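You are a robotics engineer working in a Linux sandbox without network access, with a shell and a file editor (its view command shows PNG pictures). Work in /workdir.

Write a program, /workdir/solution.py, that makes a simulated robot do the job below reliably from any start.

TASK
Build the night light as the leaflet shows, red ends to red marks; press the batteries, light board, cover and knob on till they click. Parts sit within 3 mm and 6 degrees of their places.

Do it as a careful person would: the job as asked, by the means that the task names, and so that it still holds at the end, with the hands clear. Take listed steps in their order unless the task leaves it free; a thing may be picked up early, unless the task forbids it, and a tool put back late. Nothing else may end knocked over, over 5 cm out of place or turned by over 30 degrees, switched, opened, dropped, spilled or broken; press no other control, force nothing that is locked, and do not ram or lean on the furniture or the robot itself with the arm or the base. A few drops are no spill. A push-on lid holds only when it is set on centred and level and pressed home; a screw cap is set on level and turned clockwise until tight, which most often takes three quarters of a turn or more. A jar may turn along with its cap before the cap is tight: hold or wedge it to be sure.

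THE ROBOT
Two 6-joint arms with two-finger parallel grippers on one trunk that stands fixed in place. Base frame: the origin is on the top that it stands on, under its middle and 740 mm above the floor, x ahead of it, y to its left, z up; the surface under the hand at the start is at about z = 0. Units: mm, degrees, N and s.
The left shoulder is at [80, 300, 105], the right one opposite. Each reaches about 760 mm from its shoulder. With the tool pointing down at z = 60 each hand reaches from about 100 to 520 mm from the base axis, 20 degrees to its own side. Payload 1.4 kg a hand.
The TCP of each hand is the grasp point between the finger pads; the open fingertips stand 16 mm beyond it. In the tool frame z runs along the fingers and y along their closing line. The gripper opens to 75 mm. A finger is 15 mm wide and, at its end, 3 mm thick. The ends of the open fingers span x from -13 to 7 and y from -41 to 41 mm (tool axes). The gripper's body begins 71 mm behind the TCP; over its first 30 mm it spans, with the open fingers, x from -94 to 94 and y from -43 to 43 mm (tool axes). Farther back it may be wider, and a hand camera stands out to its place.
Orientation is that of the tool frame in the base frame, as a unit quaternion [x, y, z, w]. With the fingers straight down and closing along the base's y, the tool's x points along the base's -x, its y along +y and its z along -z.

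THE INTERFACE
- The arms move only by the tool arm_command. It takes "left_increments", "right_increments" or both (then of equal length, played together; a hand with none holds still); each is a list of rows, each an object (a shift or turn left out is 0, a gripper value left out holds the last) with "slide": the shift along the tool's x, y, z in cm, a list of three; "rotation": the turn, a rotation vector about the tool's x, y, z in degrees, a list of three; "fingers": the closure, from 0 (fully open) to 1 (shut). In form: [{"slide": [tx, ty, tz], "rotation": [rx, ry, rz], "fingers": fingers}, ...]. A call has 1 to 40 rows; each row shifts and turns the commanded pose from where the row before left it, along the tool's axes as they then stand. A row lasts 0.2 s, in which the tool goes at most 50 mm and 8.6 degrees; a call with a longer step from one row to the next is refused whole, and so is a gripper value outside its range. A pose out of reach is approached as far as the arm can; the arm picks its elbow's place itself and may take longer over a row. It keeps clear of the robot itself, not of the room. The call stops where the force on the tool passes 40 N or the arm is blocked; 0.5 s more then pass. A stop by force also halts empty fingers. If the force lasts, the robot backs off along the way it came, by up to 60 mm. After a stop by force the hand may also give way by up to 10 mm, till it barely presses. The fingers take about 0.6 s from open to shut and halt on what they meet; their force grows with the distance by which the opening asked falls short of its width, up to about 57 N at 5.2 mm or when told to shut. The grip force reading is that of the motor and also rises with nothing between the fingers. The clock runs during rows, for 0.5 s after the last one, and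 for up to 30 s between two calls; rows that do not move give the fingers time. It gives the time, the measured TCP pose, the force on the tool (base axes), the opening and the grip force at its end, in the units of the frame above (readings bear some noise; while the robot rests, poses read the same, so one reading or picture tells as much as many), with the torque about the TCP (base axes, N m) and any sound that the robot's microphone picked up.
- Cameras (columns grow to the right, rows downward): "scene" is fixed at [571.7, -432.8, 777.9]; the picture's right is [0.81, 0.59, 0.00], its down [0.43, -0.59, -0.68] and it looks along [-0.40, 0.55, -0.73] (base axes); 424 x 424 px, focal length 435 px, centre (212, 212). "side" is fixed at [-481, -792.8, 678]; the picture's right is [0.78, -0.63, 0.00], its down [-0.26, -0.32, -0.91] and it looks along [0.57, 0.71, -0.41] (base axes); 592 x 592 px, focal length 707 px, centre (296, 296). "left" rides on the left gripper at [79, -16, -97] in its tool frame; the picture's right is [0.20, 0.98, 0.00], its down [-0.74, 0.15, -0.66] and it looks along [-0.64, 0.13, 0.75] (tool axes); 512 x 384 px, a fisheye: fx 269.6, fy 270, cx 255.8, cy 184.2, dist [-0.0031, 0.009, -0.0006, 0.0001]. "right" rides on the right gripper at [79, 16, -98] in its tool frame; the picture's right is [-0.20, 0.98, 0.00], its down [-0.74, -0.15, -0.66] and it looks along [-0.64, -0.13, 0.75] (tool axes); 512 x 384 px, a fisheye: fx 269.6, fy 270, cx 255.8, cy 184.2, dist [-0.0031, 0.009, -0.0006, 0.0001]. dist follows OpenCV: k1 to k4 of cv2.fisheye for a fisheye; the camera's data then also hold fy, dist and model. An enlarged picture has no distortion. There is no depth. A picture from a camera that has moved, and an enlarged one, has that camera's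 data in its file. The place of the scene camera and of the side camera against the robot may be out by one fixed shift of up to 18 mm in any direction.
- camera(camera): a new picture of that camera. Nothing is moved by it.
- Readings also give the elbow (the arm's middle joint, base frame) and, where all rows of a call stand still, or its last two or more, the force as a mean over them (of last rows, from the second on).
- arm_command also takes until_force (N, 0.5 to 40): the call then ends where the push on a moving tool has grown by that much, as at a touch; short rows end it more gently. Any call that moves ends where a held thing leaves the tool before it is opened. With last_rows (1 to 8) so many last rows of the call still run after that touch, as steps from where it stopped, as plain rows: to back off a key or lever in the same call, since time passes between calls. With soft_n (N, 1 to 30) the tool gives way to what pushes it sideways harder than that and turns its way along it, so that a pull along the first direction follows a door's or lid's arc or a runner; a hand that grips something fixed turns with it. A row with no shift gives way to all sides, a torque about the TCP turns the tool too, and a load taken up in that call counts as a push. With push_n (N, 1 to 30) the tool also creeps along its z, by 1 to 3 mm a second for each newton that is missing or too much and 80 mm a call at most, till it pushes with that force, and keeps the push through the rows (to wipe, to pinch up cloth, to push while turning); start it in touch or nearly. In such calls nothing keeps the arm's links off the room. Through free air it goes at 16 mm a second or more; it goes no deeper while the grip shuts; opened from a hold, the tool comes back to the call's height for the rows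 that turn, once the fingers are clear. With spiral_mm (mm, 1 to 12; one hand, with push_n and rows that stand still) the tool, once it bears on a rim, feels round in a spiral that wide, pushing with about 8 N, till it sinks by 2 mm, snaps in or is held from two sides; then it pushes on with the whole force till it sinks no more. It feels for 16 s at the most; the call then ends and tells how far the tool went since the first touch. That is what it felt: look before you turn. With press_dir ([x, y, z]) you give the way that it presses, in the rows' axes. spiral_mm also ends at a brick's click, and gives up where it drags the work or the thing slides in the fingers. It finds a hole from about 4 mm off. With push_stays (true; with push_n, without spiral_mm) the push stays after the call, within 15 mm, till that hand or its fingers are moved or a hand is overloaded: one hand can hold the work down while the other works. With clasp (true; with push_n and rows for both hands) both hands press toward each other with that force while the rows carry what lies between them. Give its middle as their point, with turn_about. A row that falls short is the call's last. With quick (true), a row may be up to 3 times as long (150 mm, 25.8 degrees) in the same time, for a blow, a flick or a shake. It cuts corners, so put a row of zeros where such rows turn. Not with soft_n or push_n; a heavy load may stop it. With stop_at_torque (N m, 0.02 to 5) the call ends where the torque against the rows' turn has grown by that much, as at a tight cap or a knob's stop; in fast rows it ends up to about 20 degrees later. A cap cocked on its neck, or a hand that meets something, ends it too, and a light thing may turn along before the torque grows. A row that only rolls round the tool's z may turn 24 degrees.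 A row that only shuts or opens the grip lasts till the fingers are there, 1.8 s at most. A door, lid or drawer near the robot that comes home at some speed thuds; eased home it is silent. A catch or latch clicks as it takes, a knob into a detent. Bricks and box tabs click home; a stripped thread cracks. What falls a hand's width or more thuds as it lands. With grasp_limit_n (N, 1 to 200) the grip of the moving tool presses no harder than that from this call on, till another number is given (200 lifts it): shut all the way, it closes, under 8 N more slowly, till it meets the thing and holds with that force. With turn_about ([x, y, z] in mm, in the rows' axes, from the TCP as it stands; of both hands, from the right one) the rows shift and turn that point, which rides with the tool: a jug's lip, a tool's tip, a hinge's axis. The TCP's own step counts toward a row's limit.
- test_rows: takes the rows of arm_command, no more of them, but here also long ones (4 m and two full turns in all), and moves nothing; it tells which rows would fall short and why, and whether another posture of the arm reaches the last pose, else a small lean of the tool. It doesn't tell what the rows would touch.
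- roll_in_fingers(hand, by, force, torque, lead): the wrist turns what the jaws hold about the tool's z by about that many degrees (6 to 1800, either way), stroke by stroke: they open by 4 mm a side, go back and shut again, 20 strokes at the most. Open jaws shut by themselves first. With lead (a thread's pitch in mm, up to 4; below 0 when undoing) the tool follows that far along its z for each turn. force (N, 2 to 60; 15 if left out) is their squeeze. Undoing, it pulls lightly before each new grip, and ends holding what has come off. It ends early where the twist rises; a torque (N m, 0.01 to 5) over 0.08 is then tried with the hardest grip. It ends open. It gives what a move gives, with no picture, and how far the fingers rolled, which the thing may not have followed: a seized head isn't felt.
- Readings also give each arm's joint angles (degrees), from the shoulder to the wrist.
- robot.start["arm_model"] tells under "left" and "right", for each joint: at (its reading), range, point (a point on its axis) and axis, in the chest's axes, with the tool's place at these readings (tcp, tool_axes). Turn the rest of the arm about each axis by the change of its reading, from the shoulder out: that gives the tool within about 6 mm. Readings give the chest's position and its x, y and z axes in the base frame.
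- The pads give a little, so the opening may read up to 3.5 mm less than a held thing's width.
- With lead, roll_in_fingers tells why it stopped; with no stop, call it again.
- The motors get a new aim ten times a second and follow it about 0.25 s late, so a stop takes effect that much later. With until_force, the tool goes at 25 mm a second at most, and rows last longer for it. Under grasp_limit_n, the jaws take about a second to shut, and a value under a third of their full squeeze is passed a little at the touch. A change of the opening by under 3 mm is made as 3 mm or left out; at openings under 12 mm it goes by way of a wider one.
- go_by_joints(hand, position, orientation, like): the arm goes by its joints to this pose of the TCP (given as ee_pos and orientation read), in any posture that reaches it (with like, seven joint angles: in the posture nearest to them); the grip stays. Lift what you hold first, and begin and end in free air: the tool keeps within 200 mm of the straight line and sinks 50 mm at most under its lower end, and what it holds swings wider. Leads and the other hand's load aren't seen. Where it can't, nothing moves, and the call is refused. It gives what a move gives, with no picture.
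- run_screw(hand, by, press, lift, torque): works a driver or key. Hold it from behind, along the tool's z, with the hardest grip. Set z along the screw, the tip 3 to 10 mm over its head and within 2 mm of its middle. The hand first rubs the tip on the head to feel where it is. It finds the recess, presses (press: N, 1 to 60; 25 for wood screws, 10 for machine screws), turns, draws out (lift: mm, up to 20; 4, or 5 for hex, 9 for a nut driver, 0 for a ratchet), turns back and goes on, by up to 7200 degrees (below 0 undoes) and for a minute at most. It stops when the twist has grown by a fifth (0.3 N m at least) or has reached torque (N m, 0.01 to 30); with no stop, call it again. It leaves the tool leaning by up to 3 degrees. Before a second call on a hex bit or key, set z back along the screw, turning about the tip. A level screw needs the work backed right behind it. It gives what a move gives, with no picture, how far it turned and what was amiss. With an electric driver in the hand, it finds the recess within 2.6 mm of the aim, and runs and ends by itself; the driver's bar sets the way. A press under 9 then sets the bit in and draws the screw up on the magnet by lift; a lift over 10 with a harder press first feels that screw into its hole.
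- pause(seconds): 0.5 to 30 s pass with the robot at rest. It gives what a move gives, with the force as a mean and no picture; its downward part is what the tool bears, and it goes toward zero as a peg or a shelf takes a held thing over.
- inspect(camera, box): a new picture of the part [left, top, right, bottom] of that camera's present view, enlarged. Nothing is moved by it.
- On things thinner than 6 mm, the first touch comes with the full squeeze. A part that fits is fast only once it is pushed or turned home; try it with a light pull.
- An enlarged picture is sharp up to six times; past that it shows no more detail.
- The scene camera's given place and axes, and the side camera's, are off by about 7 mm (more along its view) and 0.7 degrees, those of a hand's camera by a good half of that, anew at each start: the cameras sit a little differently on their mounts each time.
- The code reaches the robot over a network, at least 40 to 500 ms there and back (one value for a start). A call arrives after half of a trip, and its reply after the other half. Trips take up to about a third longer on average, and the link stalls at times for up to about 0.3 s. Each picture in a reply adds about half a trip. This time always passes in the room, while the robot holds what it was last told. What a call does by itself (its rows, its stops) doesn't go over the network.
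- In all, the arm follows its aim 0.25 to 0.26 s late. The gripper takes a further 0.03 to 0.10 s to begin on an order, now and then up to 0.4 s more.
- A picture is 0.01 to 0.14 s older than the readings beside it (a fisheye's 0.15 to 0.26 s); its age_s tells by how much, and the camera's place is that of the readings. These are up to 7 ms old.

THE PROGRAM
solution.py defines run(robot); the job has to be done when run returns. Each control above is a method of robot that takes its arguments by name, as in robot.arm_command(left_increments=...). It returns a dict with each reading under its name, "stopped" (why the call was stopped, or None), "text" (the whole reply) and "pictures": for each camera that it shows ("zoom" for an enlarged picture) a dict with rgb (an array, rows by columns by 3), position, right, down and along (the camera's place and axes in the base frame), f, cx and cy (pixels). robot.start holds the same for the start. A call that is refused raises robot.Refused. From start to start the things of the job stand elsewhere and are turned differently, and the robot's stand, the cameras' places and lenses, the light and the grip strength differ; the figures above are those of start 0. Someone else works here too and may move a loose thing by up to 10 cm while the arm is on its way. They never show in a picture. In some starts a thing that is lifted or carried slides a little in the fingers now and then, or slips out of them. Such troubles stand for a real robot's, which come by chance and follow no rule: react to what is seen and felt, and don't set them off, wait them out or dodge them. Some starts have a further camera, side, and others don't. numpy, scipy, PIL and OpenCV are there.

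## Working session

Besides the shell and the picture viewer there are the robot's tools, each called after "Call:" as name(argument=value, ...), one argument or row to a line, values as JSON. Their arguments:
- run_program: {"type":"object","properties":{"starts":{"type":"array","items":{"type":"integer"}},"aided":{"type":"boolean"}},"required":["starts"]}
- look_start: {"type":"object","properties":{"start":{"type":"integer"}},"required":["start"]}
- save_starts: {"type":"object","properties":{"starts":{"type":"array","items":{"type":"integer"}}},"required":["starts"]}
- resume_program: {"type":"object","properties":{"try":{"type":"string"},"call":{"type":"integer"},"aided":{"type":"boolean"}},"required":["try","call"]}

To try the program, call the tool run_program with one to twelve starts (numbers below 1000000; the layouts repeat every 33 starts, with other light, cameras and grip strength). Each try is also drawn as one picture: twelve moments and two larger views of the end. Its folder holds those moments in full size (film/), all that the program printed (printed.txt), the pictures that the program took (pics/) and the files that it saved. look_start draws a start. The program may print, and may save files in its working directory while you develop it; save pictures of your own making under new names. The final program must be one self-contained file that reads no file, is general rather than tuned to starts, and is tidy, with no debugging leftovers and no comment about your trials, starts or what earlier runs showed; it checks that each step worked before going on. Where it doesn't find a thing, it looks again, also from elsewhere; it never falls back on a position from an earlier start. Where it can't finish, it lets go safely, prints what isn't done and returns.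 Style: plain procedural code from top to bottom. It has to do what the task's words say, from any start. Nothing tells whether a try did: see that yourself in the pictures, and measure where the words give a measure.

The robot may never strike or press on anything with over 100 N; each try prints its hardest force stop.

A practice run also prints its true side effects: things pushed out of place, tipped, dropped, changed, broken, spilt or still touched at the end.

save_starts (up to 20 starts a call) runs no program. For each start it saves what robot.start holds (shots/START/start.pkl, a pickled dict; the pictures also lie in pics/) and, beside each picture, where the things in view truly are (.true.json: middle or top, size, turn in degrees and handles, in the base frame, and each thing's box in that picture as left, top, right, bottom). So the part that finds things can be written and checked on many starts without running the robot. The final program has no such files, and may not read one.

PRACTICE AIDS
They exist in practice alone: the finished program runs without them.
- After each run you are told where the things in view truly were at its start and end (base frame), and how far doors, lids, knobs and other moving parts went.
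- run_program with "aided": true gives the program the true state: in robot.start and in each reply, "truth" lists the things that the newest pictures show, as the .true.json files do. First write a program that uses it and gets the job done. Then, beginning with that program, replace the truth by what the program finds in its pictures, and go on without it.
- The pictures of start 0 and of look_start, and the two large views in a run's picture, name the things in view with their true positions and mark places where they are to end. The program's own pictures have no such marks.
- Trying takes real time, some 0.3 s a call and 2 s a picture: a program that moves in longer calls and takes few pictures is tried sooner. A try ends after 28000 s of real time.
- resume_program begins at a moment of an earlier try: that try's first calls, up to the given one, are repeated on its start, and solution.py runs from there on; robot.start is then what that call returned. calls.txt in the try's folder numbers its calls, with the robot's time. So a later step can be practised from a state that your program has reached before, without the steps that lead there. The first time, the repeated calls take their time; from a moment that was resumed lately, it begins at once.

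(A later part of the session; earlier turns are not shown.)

```bash
cd /workdir && sed -n '/===== sun/,$p' runs/016_start40/said.txt | head -40 | cut -c1-160; sed -n '/===== sun/,$p' runs/016_start37/said.txt | head -30 | cut -c1-160;  for s in 36 41 46 38 42; do echo == $s; grep -E "SETBACK|STOPPED|MOVED|=====|halt|down" runs/016_start$s/said.txt | awk '{k=$3" "$4; if ($3=="down") c[k]++; if ($3!="down" || c[k]<4) print} END {for (k in c) if (c[k]>1) print k, c[k]}' | cut -c1-150; done
```

```text
[238 476s] ===== sun left score 134 True pitch 20
[240 483s]   #69 observe sun share 0.56 n 63 odd 27 moved [ 6.4  4.6 -3.9  0.6  0.6 -0.4]
[242 485s]   #70 UNSEEN sun share 0.46 n 50 odd -1 moved [-0.7 -0.1  0.7 -0.1 -0.1  0.3]
[245 491s] closed sun 3.3 [-1.1  0.1  0.2  0.   0.2  0.1]
[247 493s]   #71 held sun share 0.46 n 53 odd -1 moved [-1.9  0.2  0.9  0.1 -0.5  0.2]
[247 493s]   #72 held sun share 0.44 n 52 odd -1 moved [-2.6  0.1  2.7  0.2 -0.7  0.2]
[249 501s]   #73 observe cover share 1.00 n 106 odd 0 moved [ 0.   0.3  0.6  0.2 -0.1 -0.1]
[251 504s]   #74 observe cover share 1.00 n 79 odd 1 moved [-0.1  0.3 -0.   0.2 -0.   0. ]
[252 504s]   #75 held sun share 0.43 n 41 odd -1 moved [-1.8  0.3 -0.2 -0.  -0.3  0.1]
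[252 504s]   #76 held sun share 0.39 n 36 odd -1 moved [-2.   0.4 -0.5 -0.   0.1  0.1]
[254 507s]   #77 observe cover share 1.00 n 80 odd 1 moved [ 0.7  0.1 -0.2  0.3 -0.   0.1]
[256 512s] down sun (0, 0) [ 0.1  0.9 12.5  1.5 -1.1  0.3] [-0.4  0.4 12.3]
[258 514s]   #78 held sun share 0.37 n 41 odd -1 moved [ 2.2  0.2 -1.4 -0.1 -6.9 -0.6]
[258 514s]   #79 held sun share 0.30 n 26 odd -1 moved [  7.7  -1.1 -10.6  -0.9  -6.7  -3. ]
[260 516s]   #80 observe cover share 1.00 n 81 odd 0 moved [ 0.1  0.1 -0.   0.2  0.   0.1]
[265 524s]     unsettled [ 0.7 -0.4  0.6  0.1  0.2 -0.1]
[266 528s] down sun (0, 0) [ 0.1  0.7 12.2  1.5 -1.   0.2] [ 0.1  0.8 13.6]
[268 529s]   #81 held sun share 0.47 n 53 odd -1 moved [-2.  -0.1 -0.2 -0.1 -1.2  0. ]
[268 529s]   #82 held sun share 0.45 n 52 odd -1 moved [-2.3  0.  -1.6 -0.2 -0.3  0.1]
[270 532s]   #83 observe cover share 1.00 n 81 odd 1 moved [-0.5  0.3  0.3  0.2 -0.  -0.2]
[273 538s] down sun (0, 1.2) [-0.5 -0.5 12.2  1.7 -1.2  0.3] [-1.   0.3 12.4]
[275 540s]   #84 held sun share 0.33 n 31 odd -1 moved [-0.7  0.6  0.7  0.2  0.1 -0.2]
[275 540s]   #85 held sun share 0.45 n 23 odd -1 moved [ -7.1   6.4 -26.8   0.3  -7.5   5.9]
[277 543s]   #86 observe cover share 0.99 n 89 odd 1 moved [ 0.9 -0.4 -0.1  0.1 -0.1  0.2]
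[279 548s] down sun (0, -1.2) [ 0.8  1.6 12.4  1.4 -1.2  0.3] [-0.5  0.8 12. ]
[281 550s]   #87 held sun share 0.42 n 48 odd -1 moved [-1.5 -0.1 -0.1 -0.1 -1.5  0. ]
[281 550s]   #88 held sun share 0.44 n 52 odd -1 moved [-18.2  -0.6   5.7   1.3 -13.   -1.3]
[283 552s]   #89 observe cover share 1.00 n 77 odd 1 moved [ 0.   0.6  0.2  0.2 -0.  -0.1]
[285 558s] down sun (1.5, 0) [-2.2 -0.3 12.2  1.2 -0.9  0.3] [-0.7  0.4 12.8]
[287 559s]   #90 held sun share 0.38 n 36 odd -1 moved [-0.7  0.5  0.7  0.1  0.1 -0.3]
[287 559s]   #91 held sun share 0.36 n 37 odd -1 moved [ -0.9   2.1 -14.5   1.  -18.7  -3.8]
[289 562s]   #92 observe cover share 1.00 n 81 odd 0 moved [-0.2  0.3  0.2  0.1 -0.  -0.1]
[294 570s]     unsettled [-0.7  0.2  0.3 -0.  -0.1  0. ]
[295 573s] down sun (-1.5, 0) [ 0.2 -1.3 11.7  1.  -0.7  0.5] [-0.6  0.7 13.5]
[297 575s]   #93 held sun share 0.33 n 37 odd -1 moved [-0.6  0.6  0.4  0.1  0.2 -0.3]
[297 575s]   #94 held sun share 0.46 n 43 odd -1 moved [ -8.   20.8  -4.6   9.2 -13.4   4.1]
[299 577s]   #95 observe cover share 0.99 n 77 odd 0 moved [ 0.2 -0.3  0.2  0.1 -0.   0.2]
[303 585s] down sun (0, 2.4) [ 0.4 -1.6 11.9  1.2 -0.9  0.2] [-0.1  0.3 12.1]
[305 587s]   #96 held sun share 0.28 n 30 odd -1 moved [-0.8  0.6  0.6  0.2  0.2 -0.3]
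[305 587s]   #97 held sun share 0.51 n 27 odd -1 moved [-10.6   3.9 -36.   -1.7  -0.3   4.4]
[293 580s] ===== sun left score 125 True pitch 30
[295 585s]   #77 UNSEEN sun share 0.52 n 55 odd -1 moved [-0.6  0.6 -0.8  0.2  0.7 -0.2]
[297 589s]   #78 observe rack share 0.82 n 141 odd 3 moved [-1.7 -1.5 -0.1 -0.2  0.2 -0.3]
[302 597s]     unsettled [0.7 0.8 1.8 0.  0.2 0.1]
[303 599s] closed sun 3.2 [0.3 0.1 1.4 0.1 0.  0.1]
[305 601s]   #79 held sun share 0.50 n 62 odd -1 moved [-1.5  0.4  0.5  0.2  0.2  0.5]
[305 601s]   #80 held sun share 0.50 n 62 odd -1 moved [-2.   0.3  0.8  0.2  0.3  0.5]
[307 606s]   #81 observe cover share 1.00 n 69 odd 0 moved [ 0.6 -0.1  0.1  0.1 -0.1 -0.1]
[309 608s]   #82 observe cover share 0.96 n 98 odd 3 moved [ 1.6  0.7  1.3 -0.1 -0.2  0.1]
[310 608s]   #83 held sun share 0.52 n 64 odd -1 moved [-0.5  0.1 -0.2  0.  -0.6  0.4]
[310 608s]   #84 held sun share 0.53 n 66 odd -1 moved [-1.8 -0.   0.4  0.1 -0.3  0.5]
[312 610s]   #85 observe cover share 0.99 n 71 odd 0 moved [-0.1  0.  -0.   0.1 -0.  -0.1]
[315 616s] down sun (0, 0) [ 0.8 -1.6 12.8 -1.1 -1.1 -0.5] [-0.4  0.8 10.1]
[317 618s]   #86 held sun share 0.54 n 68 odd -1 moved [-0.8  0.4 -0.6  0.1 -0.2  0.3]
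[317 618s]   #87 held sun share 0.56 n 72 odd -1 moved [-25.6  -0.3   7.5   0.7  13.5  -0.2]
[319 621s]   #88 observe cover share 1.00 n 61 odd 0 moved [ 0.3 -0.2 -0.   0.1 -0.1  0.2]
[324 627s]     unsettled [-0.7 -0.2  0.1  0.  -0.  -0.1]
[325 630s] down sun (0, 0) [ 6.  -1.  13.7 -0.7 -2.  -0.1] [-0.5  1.1  8.7]
[327 632s]   #89 held sun share 0.45 n 58 odd -1 moved [ 0.9  0.1  0.   0.  -2.7  0.5]
[327 632s]   #90 held sun share 0.47 n 64 odd -1 moved [ 7.9  0.5 -2.5 -0.4 -3.5  0.2]
[329 634s]   #91 observe cover share 1.00 n 62 odd 0 moved [ 0.2  0.2  0.   0.1 -0.  -0.1]
[334 640s]     unsettled [-1.  -1.2 -0.5  0.1 -0.3 -0.3]
[335 643s] down sun (0, 1.2) [ 1.4  0.1 12.6 -0.8 -1.1  0. ] [-3.3  2.   8.8]
[337 645s]   #92 held sun share 0.43 n 54 odd -1 moved [-1.8  0.5 -2.2 -0.3  2.8  0.1]
[337 645s]   #93 held sun share 0.51 n 77 odd -1 moved [-45.3  -2.2  10.1   1.2  12.4   1.5]
[339 647s]   #94 observe cover share 1.00 n 64 odd 1 moved [-0.3 -0.9  0.3 -0.   0.   0.3]
[344 653s]     unsettled [ 0.3  1.9  0.3 -0.3  0.   0.2]
[345 656s] down sun (0, -1.2) [ 0.9 -0.2 12.6 -1.1 -1.2 -0.4] [-3.5  2.4  9.7]
[347 658s]   #95 held sun share 0.46 n 59 odd -1 moved [-1.2  0.2 -2.3 -0.3  1.2  0.3]
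[347 658s]   #96 held sun share 0.44 n 62 odd -1 moved [-31.2  -2.1   6.    0.5   7.5   1.3]
== 36
[61 144s] ===== first battery left score -9 False pitch 20
[71 169s] halt first battery [273.5 320.5   7.4]
[79 190s] ===== first battery left score 134 True pitch 20
[97 227s] down first battery (0, 0) [ 0.2 -0.6  4.8  0.1  0.1 -0.1] [-0.   0.   3.6]
[104 239s] ===== second battery left score -23 False pitch 35
[115 256s] halt second battery [206.3 135.8   7.4]
[123 280s] ===== second battery left score 134 True pitch 5
[137 315s] down second battery (0, 0) [-0.1 -1.4  4.2 -0.2 -0.4 -0.1] [ 2.  -0.5  2.7]
[144 327s] ===== board left score 96 True pitch 35
[166 362s] down board (0, 0) [-0.  -0.9  1.8 -0.  -0.  -0.1] [-0.2 -0.2  2.9]
[174 375s] ===== cover left score 1 False pitch 5
[179 388s]   STOPPED stopped in row 10 (left hand): the held thing left the tool; the commanded pose is now the measured one 0.0
[179 388s] SETBACK the cover slipped out of the fingers
[182 390s] ===== cover left score 1 False pitch 5
[193 408s] halt cover [364.1 466.4   0. ]
[201 426s] ===== cover left score 141 True pitch 10
[219 465s] down cover (0, 0) [ 0.1 -0.4  1.  -0.2 -0.  -0. ] [ 0.4 -0.   2.2]
[227 480s] ===== knob left score 141 True pitch 10
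[247 512s] down knob (0, 0) [-0.6 -0.2  1.2 -0.2  0.1 -0. ] [-0.5  0.1  2.5]
[255 526s] ===== wave left score 138 True pitch 10
[277 562s] down wave (0, 0) [ 0.6  0.6 -1.4 -0.   0.   0.1] [ 1.5 -0.7  1. ]
[283 571s] ===== hill left score 130 True pitch 10
[303 607s] down hill (0, 0) [ 1.3  0.4 -0.3 -0.  -0.2  0. ] [ 0.6 -0.6  1.7]
[309 616s] ===== mountain left score 115 True pitch 25
[326 650s] down mountain (0, 0) [ 0.7 -0.7  0.3 -0.  -0.2  0. ] [ 1.6 -0.6  2.1]
[332 658s] ===== sun left score 96 True pitch 45
[359 713s] down sun (0, 0) [ 7.3 -1.  16.  -0.5 -2.3  0. ] [-3.   0.4  8.7]
[369 728s] down sun (0, 0) [ 5.9 -1.2 15.7 -0.8 -2.5 -0. ] [-2.1  0.4  9.8]
[379 743s] down sun (0, 1.2) [ 4.9 -0.2 15.4 -0.8 -2.3 -0.1] [-2.4 -0.2  8.8]
down sun 14
== 41
[56 93s] ===== first battery left score 78 True pitch 0
[79 136s] down first battery (0, 0) [-0.7 -2.5  5.3 -0.3  0.3  0.1] [ 1.1 -1.9  0.8]
[86 146s] ===== second battery right score 144 True pitch 0
[105 184s] down second battery (0, 0) [ 0.3  0.4  4.6 -0.2 -0.  -0.1] [1.2 0.8 2.3]
[112 195s] ===== board right score 133 True pitch 0
[129 225s] down board (0, 0) [ 0.2 -0.1  1.   0.1 -0.1 -0.1] [-1.4 -1.1  2.1]
[147 251s] down board (0, 0) [ 0.4 -0.2  0.8  0.  -0.2  0.1] [1.4 1.4 2.7]
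[165 277s] down board (0, 1.2) [-1.   1.   1.2  0.   0.1 -0.1] [0.5 0.5 0.3]
[256 416s] halt board [323.   56.5   0. ]
[264 430s] ===== board right score 133 True pitch 0
[410 647s] halt board [ 161.8 -134.2    0. ]
[418 663s] ===== board left score 133 True pitch 0
[451 728s] ===== cover right score 144 True pitch 5
[471 766s] down cover (0, 0) [ 0.5  0.4  1.  -0.2 -0.3 -0. ] [0.8 0.7 3.1]
[480 781s] ===== knob right score 138 True pitch 10
[497 808s] down knob (0, 0) [-0.   0.2  0.5  0.1  0.2  0.1] [1.5 1.7 2.9]
[505 820s] ===== wave right score 140 True pitch 5
[521 851s] down wave (0, 0) [ 0.7 -0.1 -0.4  0.1 -0.1 -0.2] [1.6 0.9 3. ]
[527 859s] ===== hill right score 130 True pitch 10
[542 886s] down hill (0, 0) [ 1.3  0.3  1.1 -0.1 -0.5  0.1] [0.9 1.  3.2]
[548 894s] ===== mountain right score 123 True pitch 20
[567 925s] down mountain (0, 0) [ 0.6  0.5  0.8  0.2 -0.5 -0.1] [-0.2  0.1 -0.1]
[573 933s] ===== sun right score 138 True pitch 15
[595 969s] down sun (0, 0) [-0.1  0.2 -0.1 -0.  -0.4 -0.1] [1.5 1.7 3.2]
down board 17
== 46
[58 105s] ===== first battery right score 134 True pitch 20
[76 138s] down first battery (0, 0) [-0.3 -0.2  4.7 -0.1  0.  -0.1] [ 0.9 -0.3  3.7]
[83 149s] ===== second battery left score 65 True pitch 25
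[99 185s] SETBACK the base has moved
[112 201s] down second battery (0, 0) [-0.5  0.1  4.6  0.   0.1  0.1] [-0.1 -1.6  1.1]
[119 211s] ===== board left score -5 False pitch 15
[128 230s] halt board [189.1 -56.1   0. ]
[137 253s] ===== board right score 132 True pitch 0
[144 271s] halt board [ 80.2 100.3   0. ]
[152 286s] ===== board right score 133 True pitch 0
[168 311s] down board (0, 0) [ 1.5  1.4  1.2  0.4 -0.5  0.1] [ 0.4 -0.2  3.6]
[180 330s]   MOVED? base 36.38451089462864
[183 334s] down board (0, 0) [-0.7 -0.7 -0.5 -0.3  0.1  0.2] [-0.4 -0.2 -2. ]
[199 359s] down board (0, 1.2) [ 1.3  1.5  0.9  0.1 -0.2  0.2] [-0.1 -0.2  0.6]
[292 505s] halt board [ 399.1 -168.7    0. ]
[300 519s] ===== board right score 132 True pitch 0
[328 558s] ===== cover right score 141 True pitch 10
[347 594s] down cover (0, 0) [ 0.2 -0.3  1.5 -0.   0.   0. ] [-0.   0.5  2. ]
[354 605s] ===== knob right score 138 True pitch 15
[372 638s] down knob (0, 0) [ 0.6 -0.1  0.2 -0.1 -0.  -0.1] [0.2 0.1 0.9]
[379 648s] ===== wave right score 140 True pitch 0
[392 673s] down wave (0, 0) [ 0.4  0.4 -0.4  0.1 -0.1  0.1] [0.1 0.2 4.2]
[398 681s] ===== hill right score 133 True pitch 5
[413 712s] down hill (0, 0) [-0.2  0.8 -1.2  0.1  0.  -0. ] [1.4 0.3 2.6]
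[419 720s] ===== mountain right score 126 True pitch 15
[436 750s] down mountain (0, 0) [-0.5 -2.  -0.2 -0.4  0.2  0.1] [0.  0.2 0.4]
[442 758s] ===== sun right score 130 True pitch 15
[463 806s] down sun (0, 0) [ 0.3 -0.3 -0.1  0.2 -0.2 -0.1] [1.5 1.1 1.7]
down board 9
== 38
[54 100s] ===== first battery left score 138 True pitch 10
[78 151s] down first battery (0, 0) [-0.7  0.3  4.   0.5  0.   0.1] [-0.3  0.5  3. ]
[85 162s] ===== second battery left score 146 True pitch 0
[104 198s] down second battery (0, 0) [ 0.4 -0.6  4.5  0.   0.  -0.1] [1.1 0.2 2.4]
[111 209s] ===== board left score 130 True pitch 5
[120 228s] halt board [326.9 548.3   0. ]
[128 243s] ===== board left score 132 True pitch 0
[145 276s] down board (0, 0) [-0.   0.3  0.9  0.   0.  -0. ] [ 1.1 -0.2  4.2]
[153 289s] ===== cover left score 141 True pitch 10
[168 324s] down cover (0, 0) [0.3 0.2 1.3 0.1 0.  0.1] [ 0.7 -0.2  3.5]
[176 337s] ===== knob left score 146 True pitch 0
[193 367s] down knob (0, 0) [-0.4  0.   1.4  0.2  0.3 -0.1] [-0.1  0.1  2.6]
[201 380s] ===== wave left score 140 True pitch 5
[224 425s] down wave (0, 0) [ 0.  -0.  -0.4  0.2 -0.1  0. ] [ 0.5 -0.3  2. ]
[230 434s] ===== hill left score 130 True pitch 10
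[250 474s] down hill (0, 0) [ 0.1  0.1  0.5  0.1 -0.   0. ] [2.7 0.4 3. ]
[256 482s] ===== mountain left score 99 True pitch 20
[279 527s] down mountain (0, 0) [-0.2 -0.1  1.3  0.2 -0.   0. ] [2.9 0.7 3.4]
[285 535s] ===== sun left score 86 True pitch 20
[299 566s]   MOVED? cover 30.199946158930477
[305 576s] down sun (0, 0) [ 0.6  1.7 12.7  1.7 -0.5  0.1] [ 1.6 -0.3  7.2]
[309 580s]   MOVED? cover 108.78629021332698
[315 590s] down sun (0, 0) [-1.2  0.9 13.6  1.6 -0.2  0.4] [ 1.3 -0.3  7.7]
[325 604s] down sun (0, 1.2) [-0.6  1.3 13.5  1.5 -0.3  0.1] [ 0.8 -0.3  7.3]
[338 619s]   MOVED? cover 46.56360018887354
down sun 8
== 42
[42 82s] ===== first battery right score 60 True pitch 0
[62 125s] down first battery (0, 0) [-0.1 -2.7  4.5  0.2  0.1  0. ] [0.7 0.4 2.9]
[69 137s] ===== second battery right score 136 True pitch 0
[71 142s] SETBACK the second battery is not where it was
[75 150s] ===== second battery left score 3 False pitch 0
[85 170s] halt second battery [269.9  71.4   7.4]
[93 189s] ===== second battery right score 146 True pitch 0
[100 213s] SETBACK the second battery is not where it was
[103 216s] ===== second battery right score 146 True pitch 0
[118 249s] down second battery (0, 0) [-0.3 -0.4  4.9 -0.   0.  -0. ] [ 0.2 -0.9  5.1]
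[125 261s] ===== board left score 3 False pitch 0
[136 286s] halt board [288.7  19.8   0. ]
[144 306s] ===== board right score 132 True pitch 0
[154 330s] halt board [287.4 -33.5   0. ]
[162 346s] ===== board right score 132 True pitch 0
[177 370s] down board (0, 0) [ 0.7 -0.1  2.6  0.2 -0.1  0. ] [1.4 1.1 6.4]
[185 384s] ===== cover right score 146 True pitch 0
[200 418s] down cover (0, 0) [-0.2  0.   1.2  0.1  0.1  0.2] [0.6 0.9 4. ]
[209 434s] ===== knob left score 134 True pitch 20
[229 474s] down knob (0, 0) [ 1.6  0.3 10.4  0.4 -1.1  0.1] [ 1.2 -3.1  5.6]
[239 488s] down knob (0, 0) [ 2.5  0.5 10.5  0.3 -1.3 -0.1] [ 1.  -3.3  4.9]
[249 502s] down knob (0, 1.2) [ 2.4  1.5 10.6  0.4 -0.8 -0.1] [ 1.6 -2.9  4.2]
[267 531s] ===== wave right score 140 True pitch 0
[282 572s] down wave (0, 0) [-0.4 -0.5 -0.1  0.1 -0.1  0. ] [0.6 0.8 4.5]
[288 581s] ===== hill right score 136 True pitch 0
[295 600s]   STOPPED stopped in row 6 (right hand): the held thing left the tool; the commanded pose is now the measured one 0.0
[295 600s] SETBACK the hill slipped out of the fingers
down knob 4
```

```bash
cd /workdir && rm -f v/*.png; python3 mont.py v/a.png 4 400 runs/016_start40/t06{9}.jpg runs/016_start40/t069.jpg runs/016_start40/t070.jpg runs/016_start40/t071.jpg runs/016_start40/t075.jpg runs/016_start37/t077.jpg runs/016_start37/t079.jpg runs/016_start37/t083.jpg runs/016_start37/t087.jpg 2>&1 | tail -1; cat mont.py; sed -n '/===== sun/,$p' runs/016_start36/said.txt | head -20 | cut -c1-160; sed -n '/===== sun/,$p' runs/016_start38/said.txt | head -70 | cut -c1-160
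```

```text
AttributeError: 'NoneType' object has no attribute 'shape'
import cv2,numpy as np,sys
def mont(files,out,cols=3,size=None):
    ims=[cv2.imread(f) if isinstance(f,str) else f for f in files]
    if size: ims=[cv2.resize(i,(size,int(size*i.shape[0]/i.shape[1])),interpolation=cv2.INTER_CUBIC if size>i.shape[1] else cv2.INTER_AREA) for i in ims]
    h=max(i.shape[0] for i in ims);w=max(i.shape[1] for i in ims)
    rows=(len(ims)+cols-1)//cols
    M=np.zeros((rows*h,cols*w,3),np.uint8)
    for k,i in enumerate(ims):
        M[k//cols*h:k//cols*h+i.shape[0],k%cols*w:k%cols*w+i.shape[1]]=i
        if isinstance(files[k],str): cv2.putText(M,files[k].split('/')[-1][:-4],(k%cols*w+3,k//cols*h+14),0,0.45,(0,255,255),1)
    cv2.imwrite(out,M)
if __name__=='__main__':
    mont(sys.argv[4:],sys.argv[1],int(sys.argv[2]),int(sys.argv[3]) or None)
[332 658s] ===== sun left score 96 True pitch 45
[334 664s]   #85 UNSEEN sun share 0.54 n 82 odd -1 moved [ 1.1 -0.5 -0.7  1.3 -0.3 -0.1]
[336 669s]   #86 observe rack share 0.89 n 152 odd 13 moved [-0.6 -2.1 -1.7  0.8  0.   0.1]
[339 677s]   #87 UNSEEN sun share 0.53 n 83 odd -1 moved [ 0.6  0.1 -0.6  1.2 -0.1 -0. ]
[343 684s] closed sun 3.3 [ 0.   0.4  0.7  0.2 -0.1 -0. ]
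[345 686s]   #88 held sun share 0.57 n 75 odd -1 moved [-0.3  0.3 -0.2  0.3 -0.4  0.2]
[348 698s]   #89 observe cover share 1.00 n 30 odd 1 moved [-0.4 -0.3  0.   0.1  0.1 -0.2]
[350 700s]   #90 observe cover share 0.97 n 33 odd 0 moved [ 0.  -0.3  0.3  0.1  0.  -0. ]
[351 700s]   #91 held sun share 0.46 n 63 odd -1 moved [ 0.4 -0.8 -3.9 -0.3 -1.1  0.1]
[351 700s]   #92 held sun share 0.46 n 62 odd -1 moved [ 3.4 -0.5 -3.8 -0.2 -2.4  0.1]
[353 702s]   #93 observe cover share 1.00 n 37 odd 3 moved [0.5 0.9 0.1 0.2 0.  0.2]
[358 710s]     unsettled [ 0.9  0.5  0.4 -0.1  0.3  0.1]
[359 713s] down sun (0, 0) [ 7.3 -1.  16.  -0.5 -2.3  0. ] [-3.   0.4  8.7]
[361 715s]   #94 held sun share 0.49 n 66 odd -1 moved [ 0.9  0.1 -3.8  0.1 -1.3  0.3]
[361 715s]   #95 held sun share 0.49 n 66 odd -1 moved [ 4.6  0.2 -3.7  0.2 -2.8  0. ]
[363 717s]   #96 observe cover share 1.00 n 36 odd 0 moved [-0.1 -0.3  0.1  0.   0.1  0.1]
[368 725s]     unsettled [ 2.   0.6 -0.6  0.1  0.3  0.2]
[369 728s] down sun (0, 0) [ 5.9 -1.2 15.7 -0.8 -2.5 -0. ] [-2.1  0.4  9.8]
[371 729s]   #97 held sun share 0.47 n 63 odd -1 moved [ 0.1 -0.5 -3.7 -0.1 -1.  -0.1]
[371 729s]   #98 held sun share 0.49 n 63 odd -1 moved [ 3.6  0.1 -3.6  0.1 -2.4  0. ]
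[285 535s] ===== sun left score 86 True pitch 20
[287 543s]   #78 UNSEEN sun share 0.53 n 79 odd -1 moved [-0.7 -1.6 -0.5  0.  -0.3  0.2]
[289 546s]   #79 observe rack share 0.91 n 116 odd 1 moved [-0.2 -1.   0.  -0.  -0.   0. ]
[292 553s] closed sun 3.2 [ 0.3 -0.   0.7 -0.1  0.1 -0. ]
[294 555s]   #80 held sun share 0.72 n 98 odd -1 moved [-0.5 -0.1 -0.1 -0.1 -0.   0.1]
[296 564s]   #81 observe cover share 0.96 n 77 odd 0 moved [-0.1  0.2 -0.1 -0.   0.   0.2]
[297 564s]   #82 held sun share 0.91 n 67 odd -1 moved [ 0.1  0.6  0.1  0.3 -0.1 -0. ]
[299 566s]   MOVED? cover 30.199946158930477
[299 566s]   #83 observe cover share 0.65 n 53 odd 1 moved [ 0.3  3.9 -0.6  0.5  0.   0.5]
[304 573s]     unsettled [ 0.3  0.5 -0.9 -0.1  0.1 -0.1]
[305 576s] down sun (0, 0) [ 0.6  1.7 12.7  1.7 -0.5  0.1] [ 1.6 -0.3  7.2]
[307 578s]   #84 held sun share 0.95 n 69 odd -1 moved [-0.  -0.   0.1 -0.   0.   0. ]
[309 580s]   MOVED? cover 108.78629021332698
[309 580s]   #85 observe cover share 0.71 n 113 odd 65 moved [  8.9  -7.7 -11.5   0.9  -0.7  -0.1]
[314 587s]     unsettled [-1.   0.2  0.3 -0.1 -0.   0.2]
[315 590s] down sun (0, 0) [-1.2  0.9 13.6  1.6 -0.2  0.4] [ 1.3 -0.3  7.7]
[317 592s]   #86 held sun share 0.93 n 67 odd -1 moved [-0.   0.   0.1  0.  -0.  -0. ]
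[319 594s]   #87 UNSEEN cover share 0.50 n 62 odd -1 moved [ 5.   8.7  2.7 -0.3  0.  -1.6]
[324 601s]     unsettled [-0.4 -0.3 -0.4 -0.1  0.   0.1]
[325 604s] down sun (0, 1.2) [-0.6  1.3 13.5  1.5 -0.3  0.1] [ 0.8 -0.3  7.3]
[327 605s]   #88 held sun share 0.93 n 67 odd -1 moved [ 0. -0.  0.  0. -0. -0.]
[329 607s]   #89 UNSEEN cover share 0.46 n 55 odd -1 moved [-0.6  4.6 -4.8  1.2  0.1  0.9]
[334 616s] down sun (0, -1.2) [-0.5  0.8 13.4  1.6 -0.4  0.3] [0.8 0.1 7.7]
[336 617s]   #90 held sun share 0.93 n 67 odd -1 moved [ 0.1  0.1 -0.2  0.  -0.   0. ]
[338 619s]   MOVED? cover 46.56360018887354
[338 619s]   #91 observe cover share 0.70 n 73 odd 8 moved [-5.6  8.5  1.9 -0.8 -0.3 -1.4]
[343 626s]     unsettled [-0.9  0.7 -1.5 -0.4 -0.   0.2]
[344 629s] down sun (1.5, 0) [ 2.   1.  12.5  1.6 -0.3  0.1] [ 1.9 -0.5  7.9]
[346 631s]   #92 held sun share 0.92 n 67 odd -1 moved [-0.1 -0.   0.2 -0.   0.  -0. ]
[348 633s]   #93 observe cover share 0.86 n 95 odd 28 moved [-1.2 -5.3  0.8 -0.2  0.4  1.1]
[353 640s]     unsettled [-0.3  0.3 -0.7 -0.   0.   0.2]
[354 643s] down sun (-1.5, 0) [-1.1  0.7 12.3  1.5 -0.3  0.1] [1.7 0.  7.3]
[356 644s]   #94 held sun share 0.89 n 65 odd -1 moved [-0.  0.  0.  0. -0.  0.]
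[358 646s]   #95 observe cover share 0.70 n 78 odd 25 moved [-1.5  4.5  3.  -0.1 -0.2  0.1]
[363 653s]     unsettled [-0.2  1.1 -0.4 -0.2  0.   0.2]
[364 656s] down sun (0, 2.4) [-0.2  1.6 11.8  1.2 -0.2  0.1] [ 1.  -0.3  8.2]
[366 658s]   #96 held sun share 0.93 n 66 odd -1 moved [ 0.  -0.1 -0.  -0.1  0.  -0. ]
[368 660s]   #97 observe cover share 0.69 n 98 odd 24 moved [ 0.3 -4.7  1.5 -0.2  0.2  0.2]
[372 667s] down sun (0, -2.4) [-0.9 -2.8 11.8  1.4 -0.2  0.2] [0.2 0.2 5.8]
```

```bash
cd /workdir && python3 mont.py v/a.png 3 512 runs/016_start40/t069.jpg runs/016_start40/t071.jpg runs/016_start40/t075.jpg runs/016_start37/t077.jpg runs/016_start37/t083.jpg runs/016_start36/t091.jpg runs/016_start38/t082.jpg runs/016_start38/t083.jpg runs/016_start38/t085.jpg
```

```text
(no output)
```

View /workdir/v/a.png

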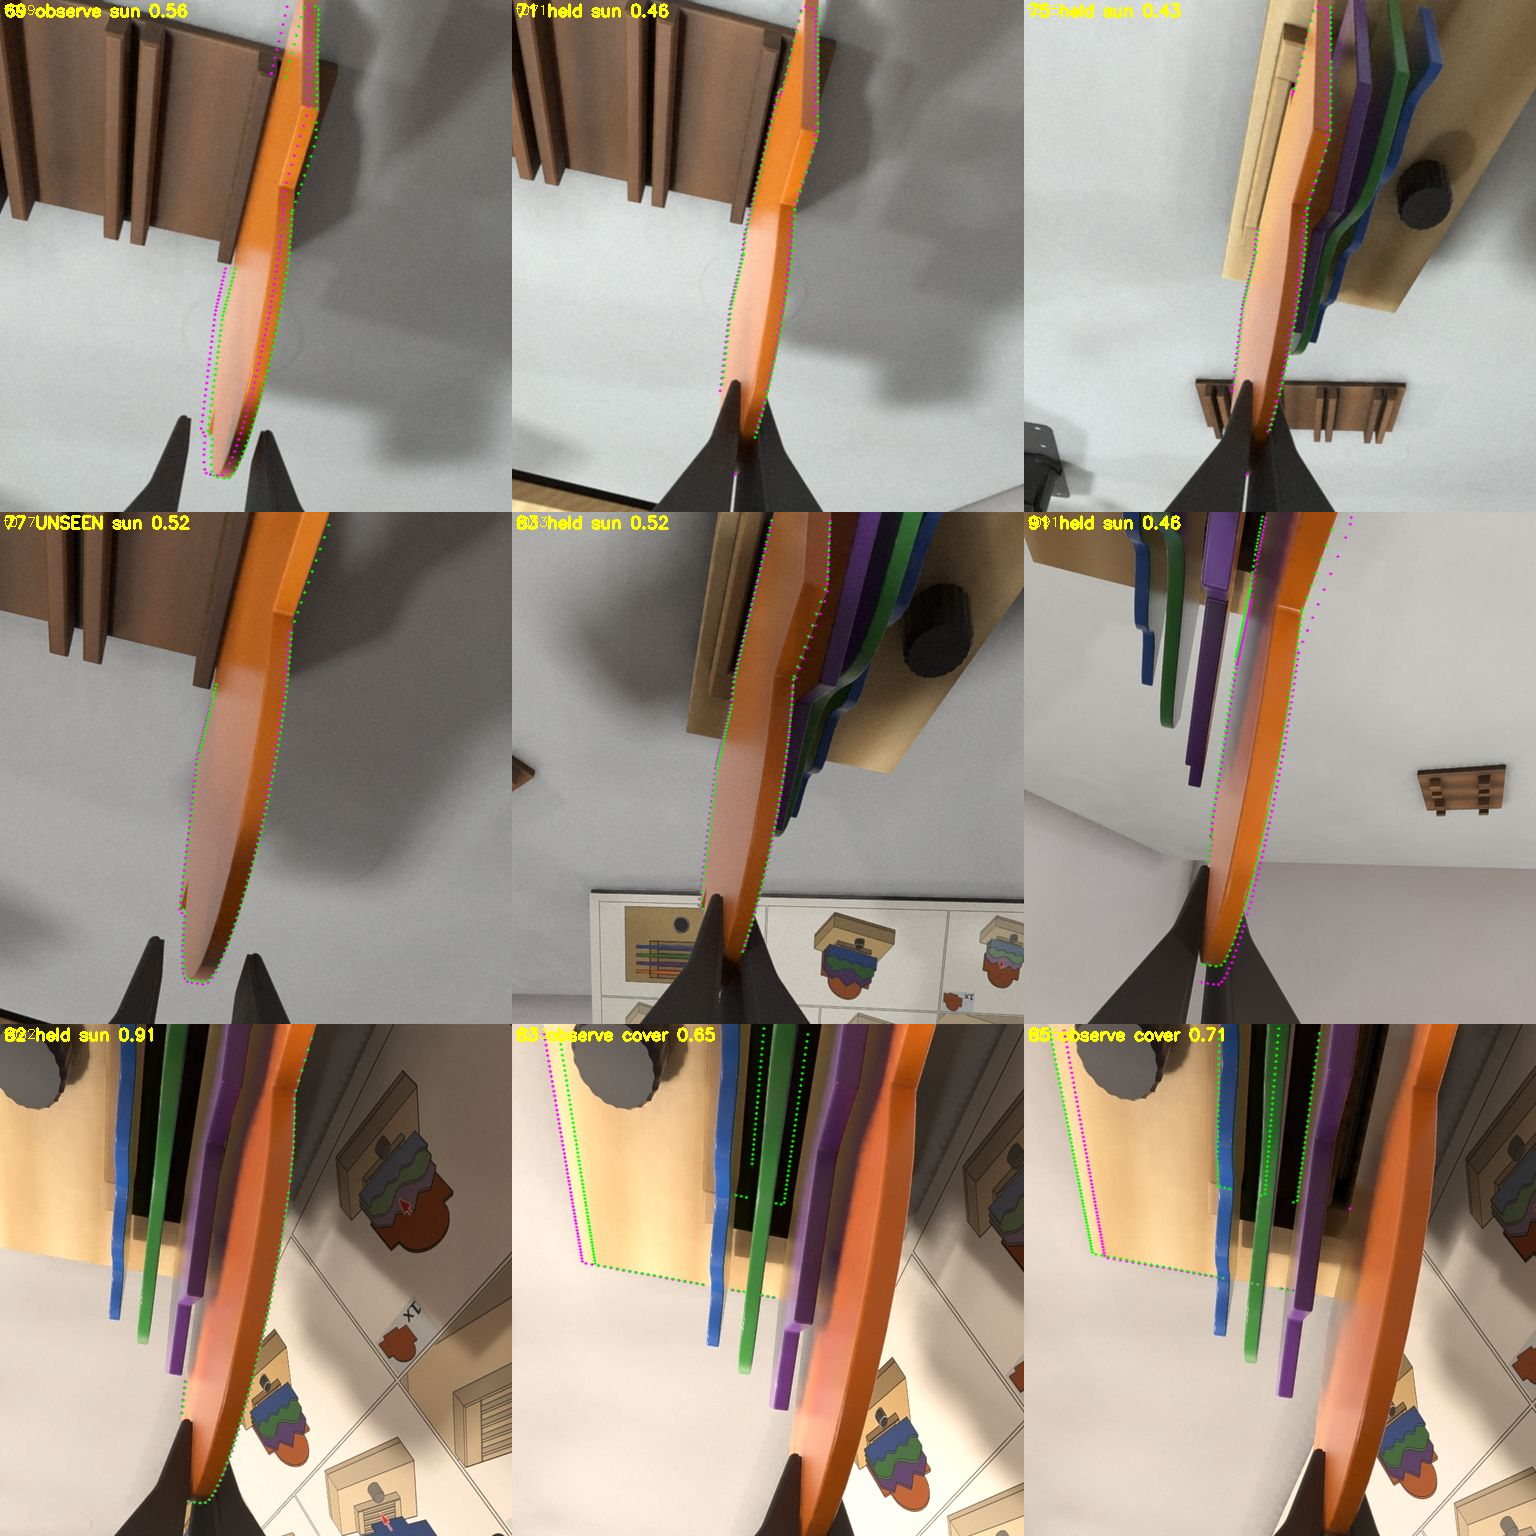

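```bash
cd /workdir && sed -n '/===== board/,/===== cover/p' runs/016_start41/said.txt | head -60 | cut -c1-150; echo ...; sed -n '/===== board/,/===== cover/p' runs/016_start41/said.txt | tail -22 | cut -c1-150
```

```text
[112 195s] ===== board right score 133 True pitch 0
[114 203s]   #35 observe board share 0.99 n 310 odd 3 moved [ 2.2  1.7  1.1 -0.1 -0.2 -0.4]
[116 204s]   #36 observe board share 0.98 n 291 odd 0 moved [ 0.4  0.  -0.2  0.1 -0.1 -0.1]
[119 209s] closed board 35.3 [ 0.2  0.6 -0.7 -0.1  0.2  0. ]
[121 211s]   #37 held board share 0.84 n 240 odd -1 moved [-0.6  0.   0.4  0.6 -0.3  0.2]
[123 218s]   #38 observe base share 0.95 n 369 odd 4 moved [ 1.1 -1.8  0.2 -0.2  0.   0.1]
[124 218s]   #39 held board share 0.95 n 275 odd -1 moved [-0.1  0.1  0.1  0.2  0.1 -0. ]
[126 220s]   #40 observe base share 0.94 n 291 odd 1 moved [-0.2 -0.1 -0.   0.2  0.1 -0.2]
[129 225s] down board (0, 0) [ 0.2 -0.1  1.   0.1 -0.1 -0.1] [-1.4 -1.1  2.1]
[136 239s]   pressed 36 False
[139 242s]   #41 held board share 1.00 n 272 odd -1 moved [ 0.1 -0.1 -0.3 -0.5 -0.1 -0.1]
[141 243s]   #42 observe base share 0.93 n 296 odd 1 moved [-0.1  0.6 -0.   0.3 -0.   0.3]
[146 249s]     unsettled [-0.4  1.1 -0.7 -0.1 -0.1  0.1]
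[147 251s] down board (0, 0) [ 0.4 -0.2  0.8  0.  -0.2  0.1] [1.4 1.4 2.7]
[154 265s]   pressed 36 False
[157 268s]   #43 held board share 0.88 n 237 odd -1 moved [ 0.1 -0.1 -0.1 -0.3 -0.1 -0.1]
[159 269s]   #44 observe base share 0.88 n 306 odd 15 moved [0.4 0.5 2.8 0.2 0.4 0.2]
[164 275s]     unsettled [-0.3 -0.4 -1.3  0.2 -0.1 -0.1]
[165 277s] down board (0, 1.2) [-1.   1.   1.2  0.   0.1 -0.1] [0.5 0.5 0.3]
[172 291s]   pressed 36 False
[175 294s]   #45 held board share 1.00 n 265 odd -1 moved [ 0.  -0.  -0.1  0.  -0.1 -0. ]
[177 295s]   #46 observe base share 0.92 n 296 odd 5 moved [-1.2 -0.5 -1.1  0.2 -0.   0.4]
[182 302s]     unsettled [-0.3 -0.5  0.2  0.1 -0.1  0.1]
[183 303s] down board (0, -1.2) [ 0.4 -0.7  1.   0.  -0.2  0.1] [0.1 0.4 0.6]
[190 317s]   pressed 36 False
[193 320s]   #47 held board share 1.00 n 268 odd -1 moved [ 0.   0.   0.   0.1 -0.1  0. ]
[195 322s]   #48 observe base share 0.94 n 307 odd 3 moved [-0.5  1.  -0.5  0.1  0.1  0.5]
[199 327s] down board (1.5, 0) [ 0.7 -0.5  0.6  0.   0.1  0.1] [1.2 1.1 2.6]
[206 341s]   pressed 36 False
[209 344s]   #49 held board share 0.99 n 258 odd -1 moved [ 0.  -0.  -0.  -0.1 -0.1 -0. ]
[211 345s]   #50 observe base share 0.93 n 280 odd 2 moved [ 0.3 -0.6  0.3  0.2 -0.3 -0.1]
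[216 352s]     unsettled [ 0.3 -0.8  0.3  0.   0.1 -0.1]
[217 353s] down board (-1.5, 0) [-2.1  1.1  2.6  0.1 -0.  -0.1] [2.3 1.7 4.3]
[224 367s]   pressed 36 False
[227 370s]   #51 held board share 1.00 n 265 odd -1 moved [-0.4  0.   0.5  0.3  2.8 -0.1]
[229 372s]   #52 observe base share 0.91 n 276 odd 1 moved [ 0.4  0.4  0.   0.1 -0.1  0.2]
[231 375s] down board (0, 2.4) [-0.1  3.6  3.   0.1 -0.3 -0.1] [1.1 0.8 3.5]
[238 389s]   pressed 36 False
[241 392s]   #53 held board share 1.00 n 282 odd -1 moved [-0.1  0.1  0.2  0.3  0.3 -0. ]
[243 393s]   #54 observe base share 0.93 n 303 odd 4 moved [-0.4 -1.7 -0.5  0.1  0.  -0.3]
[246 398s] down board (0, -2.4) [ 0.3 -2.4  3.3 -0.2 -0.3 -0. ] [-0.1  0.3  2.6]
[253 412s]   pressed 36 False
[256 416s] halt board [323.   56.5   0. ]
[258 422s]   #55 held board share 0.94 n 256 odd -1 moved [ 0.2 -0.1 -0.1 -0.6 -0.2  0. ]
[264 430s]   #56 observe board share 0.91 n 176 odd 2 moved [ 0.8  0.6 -0.7  0.2 -0.6  0.3]
[264 430s] ===== board right score 133 True pitch 0
[266 433s]   #57 observe board share 0.90 n 264 odd 6 moved [ 1.8  0.6 -0.8  0.2 -0.3  0.1]
[268 434s]   #58 observe board share 0.89 n 265 odd 1 moved [ 0.6  0.  -0.5  0.  -0.3  0.1]
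[272 440s] closed board 35.3 [-0.6  0.2 -0.9  0.1 -0.1  0.1]
[274 442s]   #59 held board share 0.93 n 253 odd -1 moved [-0.8 -0.2 -0.2 -0.  -0.2 -0. ]
[276 447s]   #60 observe base share 0.95 n 329 odd 1 moved [-0.4 -0.4  0.1  0.2  0.2 -0. ]
[277 447s]   #61 held board share 0.95 n 256 odd -1 moved [-0.1  0.   0.2  0.   0.1  0. ]
[279 450s]   #62 observe base share 0.92 n 240 odd 1 moved [ 0.2 -0.1  0.1 -0.  -0.2  0. ]
[284 456s]     unsettled [ 0.4  0.3 -0.8 -0.1 -0.   0.1]
[285 457s] down board (0, 0) [ 0.7  0.   0.7  0.1 -0.2  0. ] [0.  0.9 2.5]
[292 471s]   pressed 36 False
[295 474s]   #63 held board share 1.00 n 266 odd -1 moved [ 0.   0.  -0.1  0.1 -0.  -0. ]
[297 476s]   #64 observe base share 0.91 n 303 odd 1 moved [-0.8 -0.1  0.7  0.   0.1  0.2]
[298 478s] down board (0, 0) [ 0.6  0.7  0.2 -0.1 -0.2 -0.1] [-0.2  0.4  1.9]
[305 492s]   pressed 36 False
...
[392 619s]   #75 held board share 1.00 n 256 odd -1 moved [ 0.1  0.   0.   0.1 -0.3 -0. ]
[394 620s]   #76 observe base share 0.90 n 300 odd 4 moved [-0.7 -1.7 -0.  -0.   0.  -0.3]
[399 626s]     unsettled [ 0.1 -1.1 -0.7 -0.  -0.1  0. ]
[400 628s] down board (0, -2.4) [-0.  -1.9  3.   0.  -0.1  0.1] [1.6 1.  4.2]
[407 642s]   pressed 36 False
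[410 647s] halt board [ 161.8 -134.2    0. ]
[412 655s]   #77 held board share 0.85 n 227 odd -1 moved [ 0.1 -0.   0.  -0.1 -0.4  0. ]
[418 663s]   #78 observe board share 1.00 n 228 odd 1 moved [-0.4  1.2  0.6  0.1 -0.4  0.2]
[418 663s] ===== board left score 133 True pitch 0
[421 681s]   #79 observe board share 0.99 n 307 odd 3 moved [ 2.9  0.1  1.7  0.4 -0.5  0. ]
[423 682s]   #80 observe board share 0.98 n 351 odd 0 moved [-0.2 -0.   0.5  0.1 -0.1 -0. ]
[426 687s] closed board 34.9 [-0.7 -0.5 -0.4  0.1  0.  -0. ]
[428 690s]   #81 held board share 0.86 n 254 odd -1 moved [-1.2  0.   0.1  0.1 -0.1  0.2]
[431 702s]   #82 observe base share 0.94 n 336 odd 2 moved [ 1.6 -1.1 -0.4 -0.   0.1  0.6]
[433 704s]   #83 observe base share 0.93 n 361 odd 1 moved [0.2 0.1 0.4 0.1 0.3 0.1]
[434 704s]   #84 held board share 0.95 n 278 odd -1 moved [-0. -0. -0.  0.  0. -0.]
[436 706s]   #85 observe base share 0.92 n 380 odd 1 moved [-0.5 -0.1  0.4 -0.1 -0.1  0.1]
[441 712s]     unsettled [-0.4 -0.1  0.5 -0.1 -0.1 -0.1]
[442 714s] down board (0, 0) [-0.  -1.   1.2 -0.3  0.1 -0. ] [ 0.8 -0.8  1.2]
[446 722s]   pressed 21 True
[451 728s]   #86 observe board share 1.00 n 306 odd 0 moved [ 0.6  0.  -0.2 -0.1 -0.1  0. ]
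[451 728s] ===== cover right score 144 True pitch 5
```

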